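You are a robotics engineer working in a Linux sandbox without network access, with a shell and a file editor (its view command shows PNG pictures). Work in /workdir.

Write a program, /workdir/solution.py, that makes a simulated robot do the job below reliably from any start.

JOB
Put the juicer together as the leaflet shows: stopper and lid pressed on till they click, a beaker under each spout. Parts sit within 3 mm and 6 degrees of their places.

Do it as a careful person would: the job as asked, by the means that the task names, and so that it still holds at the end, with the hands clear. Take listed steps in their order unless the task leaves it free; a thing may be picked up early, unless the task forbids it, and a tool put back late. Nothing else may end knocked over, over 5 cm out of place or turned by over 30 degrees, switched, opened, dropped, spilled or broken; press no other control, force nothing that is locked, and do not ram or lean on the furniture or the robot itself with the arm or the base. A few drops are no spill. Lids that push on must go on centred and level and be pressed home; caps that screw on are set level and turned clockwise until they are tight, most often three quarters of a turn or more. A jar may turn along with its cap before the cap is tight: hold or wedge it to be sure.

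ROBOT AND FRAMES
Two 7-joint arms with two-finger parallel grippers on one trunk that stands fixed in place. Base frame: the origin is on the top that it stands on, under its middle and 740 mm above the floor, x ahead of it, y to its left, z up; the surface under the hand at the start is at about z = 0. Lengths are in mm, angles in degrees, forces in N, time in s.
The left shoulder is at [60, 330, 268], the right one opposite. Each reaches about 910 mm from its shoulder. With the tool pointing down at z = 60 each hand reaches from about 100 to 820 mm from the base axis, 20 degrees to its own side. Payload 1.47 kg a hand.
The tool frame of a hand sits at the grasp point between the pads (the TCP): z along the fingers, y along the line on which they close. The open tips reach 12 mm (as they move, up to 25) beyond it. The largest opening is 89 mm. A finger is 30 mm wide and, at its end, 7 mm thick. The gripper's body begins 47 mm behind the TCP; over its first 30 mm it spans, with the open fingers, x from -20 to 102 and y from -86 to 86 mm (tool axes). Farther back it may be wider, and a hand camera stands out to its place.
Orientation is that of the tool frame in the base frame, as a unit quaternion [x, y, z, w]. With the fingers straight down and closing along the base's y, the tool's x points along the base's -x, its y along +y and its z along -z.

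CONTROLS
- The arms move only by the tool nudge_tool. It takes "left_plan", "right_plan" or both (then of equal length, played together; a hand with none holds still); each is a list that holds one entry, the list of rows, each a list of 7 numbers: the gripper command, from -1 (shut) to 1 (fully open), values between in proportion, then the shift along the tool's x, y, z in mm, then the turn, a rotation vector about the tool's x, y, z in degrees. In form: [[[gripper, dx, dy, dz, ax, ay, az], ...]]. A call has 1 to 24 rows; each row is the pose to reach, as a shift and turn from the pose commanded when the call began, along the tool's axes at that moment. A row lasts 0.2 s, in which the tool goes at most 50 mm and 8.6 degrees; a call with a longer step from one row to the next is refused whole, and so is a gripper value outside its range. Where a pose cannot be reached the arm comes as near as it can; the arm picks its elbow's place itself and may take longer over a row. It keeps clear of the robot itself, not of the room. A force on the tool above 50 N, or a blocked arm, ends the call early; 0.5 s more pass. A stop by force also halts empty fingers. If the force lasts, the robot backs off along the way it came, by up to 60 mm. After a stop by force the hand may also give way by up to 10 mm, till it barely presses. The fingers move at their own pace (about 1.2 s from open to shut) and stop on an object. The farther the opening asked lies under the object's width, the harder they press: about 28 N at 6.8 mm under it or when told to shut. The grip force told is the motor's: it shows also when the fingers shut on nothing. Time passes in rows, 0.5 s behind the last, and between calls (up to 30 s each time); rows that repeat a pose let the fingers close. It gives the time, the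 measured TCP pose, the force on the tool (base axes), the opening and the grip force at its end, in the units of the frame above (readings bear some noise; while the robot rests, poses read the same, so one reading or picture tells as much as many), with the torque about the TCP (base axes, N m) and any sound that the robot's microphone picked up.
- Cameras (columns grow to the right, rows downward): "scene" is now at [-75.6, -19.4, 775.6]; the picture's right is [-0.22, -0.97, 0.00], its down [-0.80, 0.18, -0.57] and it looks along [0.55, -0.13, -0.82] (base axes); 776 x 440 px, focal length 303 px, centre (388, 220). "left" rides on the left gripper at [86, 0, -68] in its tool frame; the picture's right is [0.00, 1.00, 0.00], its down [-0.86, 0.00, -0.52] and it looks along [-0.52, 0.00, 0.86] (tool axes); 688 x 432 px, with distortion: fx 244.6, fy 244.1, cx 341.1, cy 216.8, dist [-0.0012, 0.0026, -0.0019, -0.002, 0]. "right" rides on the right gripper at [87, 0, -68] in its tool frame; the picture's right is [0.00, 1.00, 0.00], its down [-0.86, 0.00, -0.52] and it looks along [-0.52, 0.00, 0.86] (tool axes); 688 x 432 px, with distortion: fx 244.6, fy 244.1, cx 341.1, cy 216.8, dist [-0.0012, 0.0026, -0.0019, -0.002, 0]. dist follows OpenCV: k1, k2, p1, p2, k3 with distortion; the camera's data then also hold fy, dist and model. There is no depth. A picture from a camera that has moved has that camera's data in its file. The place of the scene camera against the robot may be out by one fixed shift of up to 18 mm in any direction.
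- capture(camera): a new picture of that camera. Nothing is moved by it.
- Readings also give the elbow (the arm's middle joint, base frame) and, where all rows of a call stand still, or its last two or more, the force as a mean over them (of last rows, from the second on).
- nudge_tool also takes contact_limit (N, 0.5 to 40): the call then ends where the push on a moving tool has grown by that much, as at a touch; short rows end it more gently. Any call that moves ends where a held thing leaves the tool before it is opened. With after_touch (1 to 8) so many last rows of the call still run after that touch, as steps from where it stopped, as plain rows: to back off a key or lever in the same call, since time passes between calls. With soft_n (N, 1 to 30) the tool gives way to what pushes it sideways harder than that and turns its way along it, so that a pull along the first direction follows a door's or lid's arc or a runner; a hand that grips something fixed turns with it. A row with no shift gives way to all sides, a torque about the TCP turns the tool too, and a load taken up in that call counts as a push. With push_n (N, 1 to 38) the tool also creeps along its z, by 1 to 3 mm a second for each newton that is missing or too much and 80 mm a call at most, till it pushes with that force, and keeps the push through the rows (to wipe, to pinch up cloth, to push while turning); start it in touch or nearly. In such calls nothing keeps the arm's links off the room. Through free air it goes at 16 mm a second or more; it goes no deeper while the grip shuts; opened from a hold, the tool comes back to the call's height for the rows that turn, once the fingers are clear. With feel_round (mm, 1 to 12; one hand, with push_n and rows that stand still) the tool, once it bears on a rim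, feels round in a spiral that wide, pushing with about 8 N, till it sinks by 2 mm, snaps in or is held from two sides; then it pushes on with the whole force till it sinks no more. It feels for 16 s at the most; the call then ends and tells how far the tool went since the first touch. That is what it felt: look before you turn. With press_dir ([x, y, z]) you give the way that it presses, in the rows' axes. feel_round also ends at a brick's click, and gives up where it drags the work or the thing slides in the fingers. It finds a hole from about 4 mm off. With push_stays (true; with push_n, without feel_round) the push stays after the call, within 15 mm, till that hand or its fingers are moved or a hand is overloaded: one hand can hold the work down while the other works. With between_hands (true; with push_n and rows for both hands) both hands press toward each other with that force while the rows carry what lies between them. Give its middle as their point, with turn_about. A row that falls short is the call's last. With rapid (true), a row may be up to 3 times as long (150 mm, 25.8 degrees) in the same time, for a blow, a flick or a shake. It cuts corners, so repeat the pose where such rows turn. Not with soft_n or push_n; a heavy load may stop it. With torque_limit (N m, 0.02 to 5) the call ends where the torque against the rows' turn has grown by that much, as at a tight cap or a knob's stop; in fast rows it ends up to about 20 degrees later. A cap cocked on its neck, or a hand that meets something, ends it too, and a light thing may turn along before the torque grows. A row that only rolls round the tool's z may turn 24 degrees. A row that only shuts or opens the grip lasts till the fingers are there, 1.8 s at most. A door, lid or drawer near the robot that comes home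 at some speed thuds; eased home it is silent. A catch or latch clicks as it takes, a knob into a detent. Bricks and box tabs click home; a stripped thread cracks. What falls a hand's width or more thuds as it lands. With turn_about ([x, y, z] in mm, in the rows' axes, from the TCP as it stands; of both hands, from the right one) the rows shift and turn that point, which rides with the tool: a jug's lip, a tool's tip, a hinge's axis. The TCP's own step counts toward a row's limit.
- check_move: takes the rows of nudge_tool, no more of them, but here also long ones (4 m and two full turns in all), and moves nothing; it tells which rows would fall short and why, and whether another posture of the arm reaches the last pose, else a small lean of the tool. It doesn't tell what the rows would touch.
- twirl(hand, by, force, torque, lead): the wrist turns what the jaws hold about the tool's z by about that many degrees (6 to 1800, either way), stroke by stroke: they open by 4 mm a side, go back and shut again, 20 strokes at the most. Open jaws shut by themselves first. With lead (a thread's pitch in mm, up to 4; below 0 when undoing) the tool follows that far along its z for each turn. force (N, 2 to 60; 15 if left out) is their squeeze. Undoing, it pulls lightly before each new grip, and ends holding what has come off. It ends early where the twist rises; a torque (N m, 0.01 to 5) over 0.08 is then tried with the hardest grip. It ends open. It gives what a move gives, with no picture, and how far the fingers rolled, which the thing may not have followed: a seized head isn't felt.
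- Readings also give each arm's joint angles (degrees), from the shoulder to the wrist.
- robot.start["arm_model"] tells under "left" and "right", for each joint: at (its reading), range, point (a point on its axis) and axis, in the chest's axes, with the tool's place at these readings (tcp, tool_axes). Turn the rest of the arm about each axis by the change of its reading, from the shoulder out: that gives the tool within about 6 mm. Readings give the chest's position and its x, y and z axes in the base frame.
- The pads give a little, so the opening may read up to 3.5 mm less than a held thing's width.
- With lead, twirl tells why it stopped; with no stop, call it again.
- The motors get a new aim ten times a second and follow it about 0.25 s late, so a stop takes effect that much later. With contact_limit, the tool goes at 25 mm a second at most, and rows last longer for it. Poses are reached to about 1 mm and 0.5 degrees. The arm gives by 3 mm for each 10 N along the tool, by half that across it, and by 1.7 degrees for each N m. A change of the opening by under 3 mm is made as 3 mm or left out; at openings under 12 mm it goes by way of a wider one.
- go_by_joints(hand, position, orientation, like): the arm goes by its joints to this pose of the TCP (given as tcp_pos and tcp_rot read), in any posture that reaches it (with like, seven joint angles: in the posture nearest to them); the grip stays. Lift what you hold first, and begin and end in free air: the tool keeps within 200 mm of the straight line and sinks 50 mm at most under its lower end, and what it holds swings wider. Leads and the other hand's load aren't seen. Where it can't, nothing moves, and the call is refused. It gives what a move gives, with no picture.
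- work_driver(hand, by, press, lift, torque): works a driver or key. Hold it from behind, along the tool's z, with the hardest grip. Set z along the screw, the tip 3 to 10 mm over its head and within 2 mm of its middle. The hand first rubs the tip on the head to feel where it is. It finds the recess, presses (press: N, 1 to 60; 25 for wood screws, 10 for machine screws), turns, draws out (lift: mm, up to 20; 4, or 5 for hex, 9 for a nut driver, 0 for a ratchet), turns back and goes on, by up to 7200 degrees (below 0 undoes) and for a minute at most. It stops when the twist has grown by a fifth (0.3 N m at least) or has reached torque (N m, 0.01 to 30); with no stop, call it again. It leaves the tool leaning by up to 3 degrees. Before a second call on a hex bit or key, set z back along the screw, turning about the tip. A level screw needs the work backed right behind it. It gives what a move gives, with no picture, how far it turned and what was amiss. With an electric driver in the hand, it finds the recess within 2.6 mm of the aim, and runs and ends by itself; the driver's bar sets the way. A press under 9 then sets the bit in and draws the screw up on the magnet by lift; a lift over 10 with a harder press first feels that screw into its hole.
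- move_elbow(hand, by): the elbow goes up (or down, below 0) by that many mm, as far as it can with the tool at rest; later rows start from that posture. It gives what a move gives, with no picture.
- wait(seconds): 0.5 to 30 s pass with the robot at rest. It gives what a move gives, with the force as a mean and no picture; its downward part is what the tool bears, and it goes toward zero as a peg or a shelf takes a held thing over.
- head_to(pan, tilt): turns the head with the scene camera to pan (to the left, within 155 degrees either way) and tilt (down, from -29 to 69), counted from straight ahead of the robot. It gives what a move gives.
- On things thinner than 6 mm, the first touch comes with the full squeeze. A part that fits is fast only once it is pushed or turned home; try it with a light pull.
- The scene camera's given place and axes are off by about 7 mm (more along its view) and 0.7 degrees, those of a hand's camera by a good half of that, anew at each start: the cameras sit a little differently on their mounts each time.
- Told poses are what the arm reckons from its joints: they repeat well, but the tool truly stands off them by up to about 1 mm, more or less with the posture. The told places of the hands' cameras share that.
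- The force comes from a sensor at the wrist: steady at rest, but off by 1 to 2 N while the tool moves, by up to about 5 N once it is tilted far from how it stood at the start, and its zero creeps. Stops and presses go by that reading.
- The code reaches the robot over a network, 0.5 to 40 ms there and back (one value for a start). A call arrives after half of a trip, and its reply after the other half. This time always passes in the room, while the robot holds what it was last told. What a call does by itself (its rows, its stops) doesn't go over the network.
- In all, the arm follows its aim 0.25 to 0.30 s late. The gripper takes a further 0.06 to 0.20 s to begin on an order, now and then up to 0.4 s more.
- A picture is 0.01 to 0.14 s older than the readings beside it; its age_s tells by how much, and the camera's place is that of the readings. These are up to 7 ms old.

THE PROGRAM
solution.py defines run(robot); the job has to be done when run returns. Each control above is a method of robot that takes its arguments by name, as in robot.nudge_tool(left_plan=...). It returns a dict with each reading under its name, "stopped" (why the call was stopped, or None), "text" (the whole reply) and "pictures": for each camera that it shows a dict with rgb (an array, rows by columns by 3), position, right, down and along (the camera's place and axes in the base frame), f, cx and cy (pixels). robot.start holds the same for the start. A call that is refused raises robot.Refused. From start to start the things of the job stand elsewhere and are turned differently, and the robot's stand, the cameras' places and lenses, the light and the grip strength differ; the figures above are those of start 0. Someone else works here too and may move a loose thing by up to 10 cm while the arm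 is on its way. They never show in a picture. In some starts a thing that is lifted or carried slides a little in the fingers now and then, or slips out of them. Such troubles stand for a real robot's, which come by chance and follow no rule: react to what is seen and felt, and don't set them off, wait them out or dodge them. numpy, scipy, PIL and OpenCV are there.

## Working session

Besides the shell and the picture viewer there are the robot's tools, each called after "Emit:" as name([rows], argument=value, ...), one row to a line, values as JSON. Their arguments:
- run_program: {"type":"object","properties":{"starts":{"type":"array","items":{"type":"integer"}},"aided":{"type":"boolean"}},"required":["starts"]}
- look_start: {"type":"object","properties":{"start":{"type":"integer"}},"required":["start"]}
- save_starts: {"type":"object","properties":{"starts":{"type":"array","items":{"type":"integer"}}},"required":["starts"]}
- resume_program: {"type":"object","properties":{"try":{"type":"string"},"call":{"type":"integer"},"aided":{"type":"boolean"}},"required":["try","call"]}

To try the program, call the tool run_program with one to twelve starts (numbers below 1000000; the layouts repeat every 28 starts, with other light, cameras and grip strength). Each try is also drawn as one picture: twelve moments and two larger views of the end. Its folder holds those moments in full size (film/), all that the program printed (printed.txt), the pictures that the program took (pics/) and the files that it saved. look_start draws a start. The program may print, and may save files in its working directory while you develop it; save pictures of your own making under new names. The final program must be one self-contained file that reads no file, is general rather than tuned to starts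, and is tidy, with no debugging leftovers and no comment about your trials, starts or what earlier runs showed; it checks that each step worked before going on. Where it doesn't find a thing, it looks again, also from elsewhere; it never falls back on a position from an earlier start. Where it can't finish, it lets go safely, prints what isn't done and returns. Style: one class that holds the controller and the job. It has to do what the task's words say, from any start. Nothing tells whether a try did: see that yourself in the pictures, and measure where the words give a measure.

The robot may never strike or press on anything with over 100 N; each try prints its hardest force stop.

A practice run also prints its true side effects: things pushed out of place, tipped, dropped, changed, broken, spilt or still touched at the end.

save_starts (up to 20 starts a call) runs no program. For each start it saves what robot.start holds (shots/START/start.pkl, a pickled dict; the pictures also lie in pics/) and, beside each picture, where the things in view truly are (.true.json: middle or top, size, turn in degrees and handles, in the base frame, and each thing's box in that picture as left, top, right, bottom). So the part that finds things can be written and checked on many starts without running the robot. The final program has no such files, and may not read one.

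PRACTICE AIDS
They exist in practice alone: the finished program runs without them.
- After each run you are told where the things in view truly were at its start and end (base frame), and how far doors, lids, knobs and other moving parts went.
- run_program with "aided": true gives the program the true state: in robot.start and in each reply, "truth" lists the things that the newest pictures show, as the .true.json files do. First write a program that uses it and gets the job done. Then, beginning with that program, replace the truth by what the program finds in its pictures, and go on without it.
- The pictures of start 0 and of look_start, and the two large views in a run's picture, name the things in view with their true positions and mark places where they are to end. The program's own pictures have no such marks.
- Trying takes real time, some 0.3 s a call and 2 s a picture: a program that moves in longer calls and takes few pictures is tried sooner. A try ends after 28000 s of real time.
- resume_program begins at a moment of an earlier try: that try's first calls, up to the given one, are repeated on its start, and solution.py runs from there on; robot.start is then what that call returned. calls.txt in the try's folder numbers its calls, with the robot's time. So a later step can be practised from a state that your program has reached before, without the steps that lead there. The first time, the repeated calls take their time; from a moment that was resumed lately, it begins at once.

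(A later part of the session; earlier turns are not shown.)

View /workdir/pics/a.png

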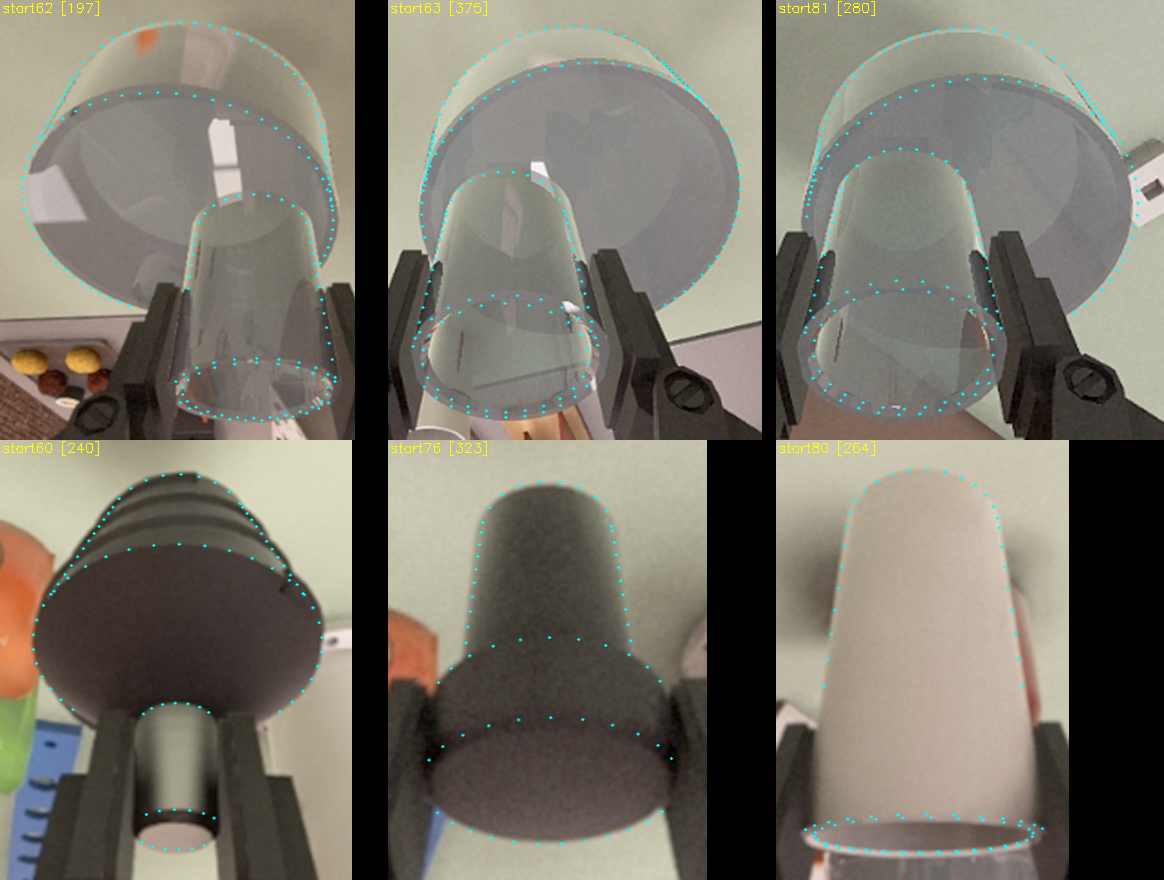

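```bash
cd /workdir && wc -l src/* && cat src/a_geom.py src/b_model.py
```

```text
   81 src/a_geom.py
  345 src/b_model.py
  499 src/c_vis.py
  877 src/d_job.py
 1802 total
"""Puts the juicer together as its leaflet shows.

The hand cameras find the parts by their colours and outlines. Every part is looked at again before it is
taken, in the hand, and in its seat. Grasps are chosen by reach and by the room round the hand.
Lengths are in mm, angles in degrees, and poses are 4 x 4 matrices in the base frame.
"""
from functools import lru_cache
from itertools import islice, product
from types import SimpleNamespace as Record

import cv2
import numpy as np
from scipy import linalg, ndimage
from scipy.spatial.transform import Rotation


# ---------------------------------------------------------------- poses

def pose(position=(0, 0, 0), turn=(0, 0, 0)):
    """Pose(s) from a position and a rotation vector."""
    position, turn = np.broadcast_arrays(np.asarray(position, float), np.asarray(turn, float))
    result = np.zeros(position.shape[:-1] + (4, 4))
    result[..., :3, :3] = Rotation.from_rotvec(turn.reshape(-1, 3), degrees=True).as_matrix().reshape(
        turn.shape + (3,))
    result[..., :3, 3] = position
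    result[..., 3, 3] = 1
    return result


def upright(x=0, y=0, z=0, yaw=0):
    x, y, z, yaw = np.broadcast_arrays(x, y, z, yaw)
    return pose(np.stack([x, y, z], -1), np.stack([0 * yaw, 0 * yaw, yaw], -1))


def raised(frame, height):
    return upright(z=height) @ frame


def inverse(frame):
    return np.linalg.inv(frame)


def twist(frame):
    """Position and rotation vector of a pose, as six numbers."""
    return np.r_[frame[:3, 3], Rotation.from_matrix(frame[:3, :3]).as_rotvec(degrees=True)]


def carry(frame, points):
    """Points given in a frame (or in each of several), seen from outside."""
    return points @ np.swapaxes(frame[..., :3, :3], -1, -2) + frame[..., None, :3, 3]


def level_axes(frame, point):
    """The base's axes at a point, seen from a frame."""
    return inverse(frame) @ pose(point)


def yaw_of(frame):
    return np.degrees(np.arctan2(frame[..., 1, 0], frame[..., 0, 0]))


def tilt_of(frame):
    return np.degrees(np.arccos(np.clip(frame[2, 2], -1, 1)))


def wrap(angle, period=360):
    return (angle + period / 2) % period - period / 2


def norm(vectors):
    return np.linalg.norm(vectors, axis=-1)


def circle(radius, z, x=0, y=0, count=36):
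    angle = np.linspace(0, 2 * np.pi, count, endpoint=False)
    return np.c_[x + radius * np.cos(angle), y + radius * np.sin(angle), np.full(count, z)]


def corners(box):
    return np.array([[x, y, z] for x in box[0:2] for y in box[2:4] for z in box[4:6]], float)


# ---------------------------------------------------------------- the parts

def shape(lathes, boxes=(), spots=(), lines=()):
    """A part as turned profiles (x, y, [(radius, height), ...]), boxes and coloured spots."""
    walls = [(x, y, *a, *b) for x, y, profile in lathes for a, b in zip(profile, profile[1:])]
    rings = [(x, y, *point) for x, y, profile in lathes for point in dict.fromkeys(profile) if point[0]]
    lines = list(lines) + [(c[i], c[i | bit]) for c in map(corners, boxes)
                           for i in range(8) for bit in (1, 2, 4) if not i & bit]
    return Record(walls=walls, rings=rings, lines=lines, boxes=list(boxes), spots=list(spots))


def streak(start, end, count):
    return np.linspace(start, end, count)


# A part's frame stands under its axis. The tower of the base, the key of the bowl and the tab of the lid
# lie along +y, the juice spout along +x and the wipers of the cage along x.
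SHAPES = {
    'base': shape([(0, 0, [(73, 0), (74, 82), (65.5, 118), (65.5, 126), (61.5, 126), (58.6, 118), (0, 118)]),
                   (0, 0, [(6.6, 118), (6.6, 148), (0, 148)])],
                  [(-17, 17, 66, 87.7, 118, 198), (-15, 15, 74, 86, 20, 118)],
                  [('red', circle(35, 119, count=16)), ('dark', streak((-12, 83, 199), (12, 83, 199), 8))]),
    'bowl': shape([(0, 0, [(8.3, 4), (54.4, 4), (56.4, 62), (59.5, 62), (57.8, 0)]),
                   (87, 0, [(10.5, 27), (10.5, 40.2), (7.8, 40.2), (7.8, 27)])],
                  [(-4.5, 4.5, 59.4, 75.3, 8, 54.7), (-105, -59.4, -15, 15, 9, 31)],
                  [('dark', streak((-70, 0, 32), (-100, 0, 32), 6)), ('dark', streak((0, 65, 55), (0, 71, 55), 3)),
                   ('dark', streak((66, 0, 28), (102, 0, 28), 6)), ('glass', circle(30, 5, count=12))]),
    'stopper': shape([(0, 0, [(0, 0), (6, 0), (6.5, 10), (10.9, 10), (10.8, 25.5), (0, 25.5)])],
                     spots=[('orange', circle(6, 26, count=8)), ('orange', circle(11.2, 18, count=8))]),
    'cage': shape([(0, 0, [(53.4, 55), (53.6, 71), (50.3, 71), (49.3, 55)]),
                   (0, 0, [(51.5, 0), (53, 8.7), (46.9, 8.7), (46.7, 0)])],
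                  spots=[('white', circle(52, 71.1, count=24))]
                  + [('orange', streak((x, 0, 14), (x, 0, 50), 12)) for x in (-50, 50)],
                  lines=[carry(upright(yaw=yaw), np.array([(50, y, 12), (50, y, 52)]))
                         for yaw in range(0, 360, 60) for y in (-3.5, 3.5)]),
    'strainer': shape([(0, 0, [(31.2, 0), (47.6, 65.8), (47.7, 85), (43.8, 85), (44, 65.8), (29.3, 0)])],
                      spots=[('brown', circle(45.7, 85.1))]),
    'auger': shape([(0, 0, [(23.4, 0), (36, 52), (8.9, 72), (9, 96.5), (0, 98)])],
                   spots=[('dark', circle(24, 62, count=16))]),
    'lid': shape([(0, 0, [(64.5, 0), (60.1, 52.6), (0, 52.6)]),
                  (0, -28, [(23.1, 52.6), (23.2, 115), (20.7, 115)])],
                 [(-4.5, 4.5, 64, 75.6, 4, 22)],
                 [('red', streak((0, 67, 22.1), (0, 73, 22.1), 4)), ('glass', circle(45, 53, count=12))]),
    'pusher': shape([(0, 0, [(18.1, 0), (19.4, 60), (24.8, 60), (24.5, 77.3), (0, 77.3)])],
                    spots=[('dark', circle(r, z, count=12)) for r, z in ((20, 78), (25, 68), (19.5, 25))]),
    'beaker': shape([(0, 0, [(25.6, 0), (28.6, 100), (25.8, 100), (23, 4), (0, 4)])],
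                    spots=[('white', circle(27.2, 100.1))]),
    'holder': shape([], [(-22.5, 22.5, -22.5, 22.5, 0, 16)], [('white', circle(16, 16.1, count=12))]),
    'leaflet': shape([], [(0, 1, -210, 210, 0, 301)]),
}

# The outline of the wide open fingers in the tool's frame, by which a hand camera is set true.
SHAPES['fingers'] = shape([], lines=[np.multiply(line, (1, side, 1)) for side in (-1, 1) for line in (
    [(-14.5, 44.5, 8), (-14.5, 44.5, -23)], [(-12, 44.5, 10.2), (12, 44.5, 10.2)], [(15, 52, 10), (15, 52, -3)],
    [(15, 52.8, -7), (15, 52.8, -26)], [(-15, 48, -28.4), (-15, 51, -28.4)])])

# The circle by which a part is first spotted: its height and radius, and a colour and the radius it shows at.
MARKS = {
    'base': (126, 65, 'red', 35), 'bowl': (4, 54.4, 'glass', 30), 'stopper': (25.5, 10.8, 'orange', 6),
    'cage': (71, 52, 'white', 52), 'strainer': (85, 45.7, 'brown', 45.7), 'auger': (52, 36, 'dark', 24),
    'lid': (52.6, 60, 'glass', 45), 'pusher': (77.3, 24.5, 'dark', 16), 'beaker': (100, 27.2, 'white', 27.2),
    'holder': (16, 24, 'white', 16),
}

# What a hand has to keep clear of: tubes (x, y, inner and outer radius, z from, to) and boxes.
SOLIDS = {
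    'base': ([(0, 0, 0, 74, 0, 92), (0, 0, 0, 71, 92, 108), (0, 0, 0, 67, 108, 126), (0, 0, 0, 7, 126, 148)],
             [(-17, 17, 66, 88, 20, 198), (-20, 20, -79, -70, 25, 60)]),
    'bowl': ([(0, 0, 55.5, 59.5, 0, 62), (0, 0, 0, 58, 0, 4), (87, 0, 0, 10.5, 27, 40)],
             [(-4.5, 4.5, 59, 75.5, 8, 55), (-105, -59, -15, 15, 9, 31), (59, 107, -9.5, 9.5, 8.5, 27.5)]),
    'stopper': ([(0, 0, 0, 11, 0, 26)], []),
    'cage': ([(0, 0, 49.5, 53.6, 0, 71)], []),
    'strainer': ([(0, 0, 43.8, 47.7, 50, 85), (0, 0, 0, 43, 0, 50)], []),
    'auger': ([(0, 0, 0, 9, 70, 98), (0, 0, 0, 24, 60, 70), (0, 0, 0, 37, 0, 60)], []),
    'lid': ([(0, -28, 0, 23.2, 52, 115), (0, 0, 0, 63, 0, 52.6)], [(-4.5, 4.5, 60, 76, 0, 22)]),
    'pusher': ([(0, 0, 0, 25, 60, 78), (0, 0, 0, 19.5, 0, 60)], []),
    'beaker': ([(0, 0, 25.6, 28.6, 0, 100)], []),
    'holder': ([], [(-22.5, 22.5, -22.5, 22.5, 0, 16)]),
    'leaflet': ([], [(-4, 170, -212, 212, -3, 305)]),
    'column': ([(0, 0, 0, 64, 0, 20), (0, 0, 0, 50, 20, 210)], []),
    'post': ([(0, 0, 0, 47, 0, 105), (0, 0, 0, 26, 105, 800)], []),
}

# How a part is taken: the middle of the grip, how deep the tips go, the radii of pinches at a rim (0 is a grip
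# across), the width between the pads, the openings to come and to leave with, and the leans allowed.
GRIPS = {
    'bowl': Record(at=(0, 0, 52), depth=20, radii=(-56.7, 56.7), width=5.5, come=24, leave=17, leans=(0, -15, 15)),
    'stopper': Record(at=(0, 0, 19), depth=13, radii=(0,), width=21.5, come=40, leave=31, leans=(0, -15, 15, -30, 30)),
    'cage': Record(at=(0, 0, 66), depth=10, radii=(-50.7, 50.7), width=6, come=22, leave=16, leans=(0, -10, 10)),
    'strainer': Record(at=(0, 0, 79.5), depth=11, radii=(-44.4, 44.4), width=6, come=22, leave=16, leans=(0, -8, 8)),
    'auger': Record(at=(0, 0, 88), depth=19, radii=(0,), width=18, come=38, leave=30, leans=(0, -15, 15, -30, 30)),
    'lid': Record(at=(0, -28, 100), depth=30, radii=(0,), width=47, come=68, leave=60, leans=(0, -15, 15, -30, 30)),
    'pusher': Record(at=(0, 0, 69.5), depth=16, radii=(0,), width=49, come=68, leave=62,
                     leans=(0, -15, 15, -30, 30, -45, 45)),
    'beaker': Record(at=(0, 0, 89), depth=22, radii=(0,), width=56, come=74, leave=68,
                     leans=(0, -15, 15, -30, 30, -45, 45, -60, 60)),
}

STEEP_LEANS = (-90, -75, -60, -45, -30, 30, 45, 60, 75, 90)     # for a part that has fallen over

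# How a part that has fallen over can lie: two points (radius, height) of its outline that touch the table.
LYING = {
    'stopper': [((10.9, 10), (10.8, 25.5)), ((10.8, 25.5), (0, 25.5))],
    'cage': [((53, 9), (53.6, 71))],
    'strainer': [((31.2, 0), (47.6, 65.8))],
    'auger': [((23.4, 0), (37, 50)), ((37, 50), (9, 96))],
    'pusher': [((18.1, 0), (24.8, 60)), ((24.5, 77.3), (0, 77.3))],
    'beaker': [((25.6, 0), (28.6, 100))],
}

# How a beaker is pushed with the corners of both finger tips: the opening, where they touch, and the leans.
PUSH = Record(opening=28, behind=26.2, height=50, leans=np.array([-50, -40, -30, -20, -10, 10, 25, 40, 55, 70]))
SHOVE = 42                                      # how far the stopper's holder may be pushed out of the way

# The leaflet's steps: the part, what it sits on and where, and from how high above that it goes down.
STEPS = (
    ('bowl', 'base', (0, 0, 118), 97), ('stopper', 'bowl', (87, 0, 30), 45), ('cage', 'bowl', (0, 0, 5), 80),
    ('strainer', 'bowl', (0, 0, 5.3), 92), ('auger', 'base', (0, 0, 123), 105), ('lid', 'bowl', (0, 0, 57.5), 63),
    ('pusher', 'lid', (0, -28, 54.5), 78), ('beaker', 'base', (112.7, 0, 0), 90),
    ('beaker', 'base', (-112.7, 0, 0), 90),
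)
LEANING = pose((0, 0, 4), (0, 30, 0))           # a leaflet's sheet, from the middle of its lower edge
MIDDLE = (340, 0)                               # where both hands reach well
PICK_RISE = 90                                  # from how high a hand comes down on a part
TRIES = ((0, 0), (0, 0), (1.5, 0), (-1.5, 0), (0, 1.5), (0, -1.5))      # shifts to try if a part does not go in
SHOWS = 0.42                                    # the fit from which a part counts as seen
SURVEY = ((450, 90, -90), (450, 380, -90), (450, 690, -90), (330, 720, 90), (330, 400, 90), (330, 60, 90))
SNAP_TRAVEL = {'stopper': 2, 'lid': 3}          # how far above home a part may rest before it clicks

# The map of the table: its cells, and the height taken for what cannot be seen past.
GROUND = np.s_[-150:800:10, -1250:1000:10]
CLUTTER_TOP = 280

# After what turn about its axis a part looks the same again; the others are round.
PERIOD = {'base': 360, 'bowl': 360, 'lid': 360, 'cage': 180, 'holder': 90}

# Limits of log brightness, log red over green and log blue over green, all against the table's.
COLOURS = {
    'table': ((-0.9, 0.35), (-0.05, 0.045), (-0.07, 0.04)),
    'white': ((-0.45, 1), (0.025, 0.2), (0.035, 0.2)),
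    'glass': ((-0.9, -0.25), (-0.03, 0.11), (0.055, 0.22)),
    'dark': ((-4, -0.75), (-0.04, 0.3), (-0.06, 0.3)),
    'red': ((-4, -0.6), (0.42, 3), (-0.2, 0.3)),
    'orange': ((-1.4, 0.1), (0.36, 1.2), (-3, -0.22)),
    'brown': ((-1.4, -0.35), (0.13, 0.42), (-0.55, -0.06)),
}

# How far off a pose may be: three shifts and three turns.
JITTER = (0.4, 0.4, 0.4, 0.06, 0.06, 0.06)      # a told camera pose, from picture to picture
MOUNT = (5, 5, 5, 0.4, 0.4, 0.4)                # a camera on its mount
FINGERS = (0.2, 0.2, 0.4, 0.1, 0.1, 0.1)        # the open fingers in the tool's frame
STANDING = (10, 10, 0.01, 0.01, 0.01, 10)       # a part on the table
KNOWN = (1, 1, 0.01, 0.01, 0.01, 0.5)           # a part that was measured before
BUILT = (1, 1, 0.01, 0.01, 0.01, 0.12)          # the juicer, measured many times
RIDING = (0.6, 0.6, 0.01, 0.01, 0.01, 0.6)      # one of its parts against the others
SEATED = (2, 2, 2, 1.5, 1.5, 3)                 # a part that was just let go
GRIPPED = (0.8, 0.5, 0.8, 0.7, 0.8, 1)          # a part in the fingers, about the middle of the grip
SLID = (4, 0.6, 4, 1.5, 5, 4)                   # the same after it has slid
SWUNG = (6, 0.6, 6, 2, 25, 8)                   # and after it has swung round
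MOVED = (45, 45, 0.01, 0.01, 0.01, 15)          # the juicer after someone has moved it
ASKEW = (8, 8, 10, 10, 10, 10)                  # a part that fell onto its seat

HANDS = {'right': -1, 'left': 1}                # and the side that each is on
OTHER = {'right': 'left', 'left': 'right'}
HEADINGS = np.arange(0, 360, 15)
WIDE = 89                                       # the largest opening
CAMERA = np.array([[86, 0, -68]])               # in the tool's frame
WRIST = 247                                     # behind the TCP
JOINT_MARGINS = np.array([5, 5, 5, 4, 20, 6, 22])
LINK_RADII = np.array([56] * 2 + [54] * 3 + [68] + [52] * 2 + [44] * 3 + [52] + [50, 45, 42])
UNFIT = 100                                     # the cost of what cannot be done

# How a part is pressed home with the finger tips: the opening, the height of its top and the hand's headings.
PRESSES = {'stopper': (0, 25.5, HEADINGS), 'lid': (54, 52.6, np.array([-100, -90, -80, 80, 90, 100]))}


@lru_cache(maxsize=None)
def part_points(kind):
    """Points round the outside of a part."""
    tubes, boxes = SOLIDS[kind]
    return np.vstack([circle(outer, z, x, y, 16) for x, y, _, outer, z0, z1 in tubes for z in np.linspace(z0, z1, 3)]
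                     + [corners(box) for box in boxes])


def middle(kind, frame):
    """The point half way up a part's axis."""
    return frame[..., :3, 3] + frame[..., :3, 2] * part_points(kind)[:, 2].max() / 2


def on_table(kind, frame):
    return middle(kind, frame)[2] < 100


def lying_poses(kind):
    """The poses in which a part can lie on the table with its middle over the origin."""
    for (r0, z0), (r1, z1) in LYING.get(kind, ()):
        frame = pose(turn=(0, np.degrees(np.arctan2(z1 - z0, r1 - r0)), 0))
        yield upright(-middle(kind, frame)[0], 0, -frame[2, :3] @ (r0, 0, z0)) @ frame


def distance(points, kind, frame, far=100):
    """Distance of points from a part, up to a limit; below zero inside."""
    tubes, boxes = SOLIDS[kind]
    local = (points - frame[:3, 3]) @ frame[:3, :3]
    near = ((local > part_points(kind).min(0) - far) & (local < part_points(kind).max(0) + far)).all(-1)
    x, y, z = local[near].T.astype(np.float32)
    gaps = [[np.maximum(np.hypot(x - cx, y - cy) - outer, inner - np.hypot(x - cx, y - cy) if inner else -99),
             np.maximum(z0 - z, z - z1)] for cx, cy, inner, outer, z0, z1 in tubes]
    gaps += [[np.maximum(low - v, v - high) for v, low, high in zip((x, y, z), box[::2], box[1::2])] for box in boxes]
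    result = np.full(near.shape, float(far))
    result[near] = np.min([np.sqrt(sum(np.maximum(g, 0) ** 2 for g in gap)) + np.minimum(np.max(gap, 0), 0)
                           for gap in gaps], 0)
    return result


# ---------------------------------------------------------------- the hand

def tip_reach(gap):
    """How far the finger tips stand beyond the TCP."""
    return 55 * np.sqrt(1 - ((gap / 2 - 9) / 55) ** 2) - 30


def finger_boxes(gap, tip=None):
    half, tip = gap / 2, tip or tip_reach(gap)
    right = [(half, half + 8, tip - 17, tip), (half, half + 10, tip - 40, tip - 17),
             (half, half + 26, tip - 62, tip - 40), (half, half + 44, tip - 85, tip - 62)]
    return [(-15, 15, *sorted((side * a, side * b)), z0, z1) for a, b, z0, z1 in right for side in (-1, 1)]


def box_points(box, spacing):
    """Points all over a box's faces."""
    axes = [np.linspace(low, high, int(np.ceil((high - low) / spacing)) + 1) for low, high in zip(box[::2], box[1::2])]
    points = np.stack(np.meshgrid(*axes), -1).reshape(-1, 3)
    return points[((points == box[::2]) | (points == box[1::2])).any(1)]


def hand_points(gap, tip=None, spacing=15):
    """Points all over the fingers, the gripper's body, the camera and its bracket, in the tool's frame."""
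    housing = [(-22, 22, -54, 54, -75, -46), (-38, 38, -50, 50, -150, -75), (-60, -38, -19, 19, -118, -75),
               (76, 112, -23, 23, -100, -60), (38, 100, -20, 20, -150, -100)]
    return np.vstack([box_points(box, spacing) for box in finger_boxes(gap, tip)]
                     + [box_points(box, 1.3 * spacing) for box in housing])


def tool_pose(position, heading, lean=0):
    """The tool pointing down with its camera looking along a heading; a lean above zero lifts the camera."""
    lean = np.multiply.outer(lean, (0, 1, 0))
    return pose(position) @ upright(yaw=heading) @ pose(turn=lean) @ pose(turn=(0, 180, 0))


def grasps(part):
    """A part's grasps, by lean and radius and then by heading: the tool and the grip's middle in the part's frame."""
    grip = GRIPS[part.kind]
    leans = sorted({*grip.leans, *(STEEP_LEANS if tilt_of(part.pose) > 20 else ())})
    lean, radius, heading = (table.ravel() for table in np.meshgrid(leans, grip.radii, HEADINGS, indexing='ij'))
    pinches = pose(grip.at) @ upright(yaw=heading) @ upright(y=radius)
    tools = pinches @ tool_pose((0, 0, 0), 0, lean) @ upright(z=grip.depth / 2 - tip_reach(grip.width))
    return Record(tools=tools, pinches=pinches, leans=lean)


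def ways_out(tools, pinches, depth, rise):
    """Ways from grips to where the hand hovers, each as six shifts of which the fourth is clear of the place.

    They begin along the part's axis, back along the tool, and to either side.
    """
    lift = np.array([0, 0, 6.0])
    clear = lift + np.stack([pinches[:, :3, 2] * (depth + 12), tools[:, :3, 2] * -45,
                             pinches[:, :3, 0] * 55, pinches[:, :3, 0] * -55])
    hover = np.maximum(clear + lift, [-np.inf, -np.inf, rise])
    return np.stack([0 * clear, 0 * clear + lift, (lift + clear) / 2, clear, (clear + hover) / 2, hover], 2)


def push_poses(place, heading):
    """Tool poses, by lean, that touch a beaker at a place so as to push it along a heading."""
    side = np.sign(PUSH.leans)
    return (upright(*place[:2], 0, heading) @ upright(-PUSH.behind, 0, PUSH.height)
            @ tool_pose((0, 0, 0), 90 + 90 * side, PUSH.leans) @ upright(-12 * side, 0, 3 - tip_reach(PUSH.opening)))


# ---------------------------------------------------------------- the arms

def read_arm(start, hand):
    model = start['arm_model'][hand]
    chest = pose(start['chest position'])
    chest[:3, :3] = np.transpose(start['chest axes'])
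    tool = pose(model['tcp'])
    tool[:3, :3] = Rotation.from_matrix(np.transpose(model['tool_axes'])).as_matrix()
    axes = np.array(model['axis']) @ chest[:3, :3].T
    arm = Record(at=np.array(model['at']), limits=np.array(model['range']), tool=chest @ tool,
                 points=carry(chest, np.array(model['point'])), axes=axes / norm(axes)[:, None])
    arm.foot = upright(*arm.points[0, :2])
    arm.parking = tool_pose((250, HANDS[hand] * 740, 420), HANDS[hand] * 150)
    arm.waiting = link_spheres(arm, solve(arm, arm.parking[None])[0])[0]
    return arm


def forward(arm, joints):
    """For rows of joint angles: the tool's pose, and a point and the axis of each joint."""
    frame, points, axes = np.tile(np.eye(4), (len(joints), 1, 1)), [], []
    for point, axis, angle in zip(arm.points, arm.axes, (joints - arm.at).T):
        points.append(carry(frame, point[None])[:, 0])
        axes.append(frame[:, :3, :3] @ axis)
        frame = frame @ pose(point, angle[:, None] * axis) @ pose(-point)
    return frame @ arm.tool, np.stack(points, 1), np.stack(axes, 1)


def solve(arm, targets):
    """Joint angles that reach tool poses with the elbow straight up, and by how much they miss."""
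    wrist = targets[:, :3, 3] - WRIST * targets[:, :3, 2] - arm.points[0]
    bearing = np.degrees(np.arctan2(wrist[:, 1], wrist[:, 0]))
    heading = np.degrees(np.arctan2(targets[:, 1, 1], targets[:, 0, 1])) - 90
    joints = np.tile([0, 0, 0, 100, 0, 80, 0.], (len(targets), 1))
    sense = np.sign(arm.axes[0, 2])
    joints[:, 0], joints[:, 6] = sense * bearing, wrap(sense * (bearing - heading) + 180)
    free = [0, 1, 3, 4, 5, 6]
    for _ in range(16):
        tool, points, axes = forward(arm, joints)
        turn = Rotation.from_matrix(targets[:, :3, :3] @ np.swapaxes(tool[:, :3, :3], 1, 2)).as_rotvec()
        error = np.c_[targets[:, :3, 3] - tool[:, :3, 3], 200 * turn]
        effect = np.concatenate([np.cross(axes, tool[:, None, :3, 3] - points), 200 * axes], 2)[:, free]
        step = np.degrees(np.linalg.solve(effect @ np.swapaxes(effect, 1, 2) + 100 * np.eye(6),
                                          effect @ error[..., None])[..., 0])
        joints[:, free] += step / np.maximum(1, abs(step).max(1) / 25)[:, None]
    joints[:, 6] = wrap(joints[:, 6])
    return joints, norm(error)


def strain(arm, joints, miss):
    """A cost for postures that are stretched, out of reach or near a joint's end."""
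    room = np.minimum(joints - arm.limits[:, 0], arm.limits[:, 1] - joints) - JOINT_MARGINS
    stretch = np.maximum(1 - joints[:, 3] / 70, 0)
    return UNFIT * ((miss > 1) | (room < 0).any(1)) + 3 * (np.maximum(1 - room / 15, 0) ** 2).sum(1) + 6 * stretch


def link_spheres(arm, joints):
    """Centres of the spheres, of LINK_RADII, that stand for an arm from shoulder to flange."""
    tool, points, axes = forward(arm, joints)
    shoulder, upper, elbow, wrist = points[:, 1], points[:, 2], points[:, 3], points[:, 4]
    centres = [shoulder + side * axes[:, 1] for side in (-40, 40)]
    centres += [shoulder + share * (upper - shoulder) for share in (0.3, 0.55, 0.8)] + [elbow]
    centres += [wrist - back * axes[:, 4] for back in (300, 240, 180, 120, 60, 0)]
    centres += [tool[:, :3, 3] - back * tool[:, :3, 2] for back in (WRIST, 205, 165)]
    return np.stack(centres, 1)
```

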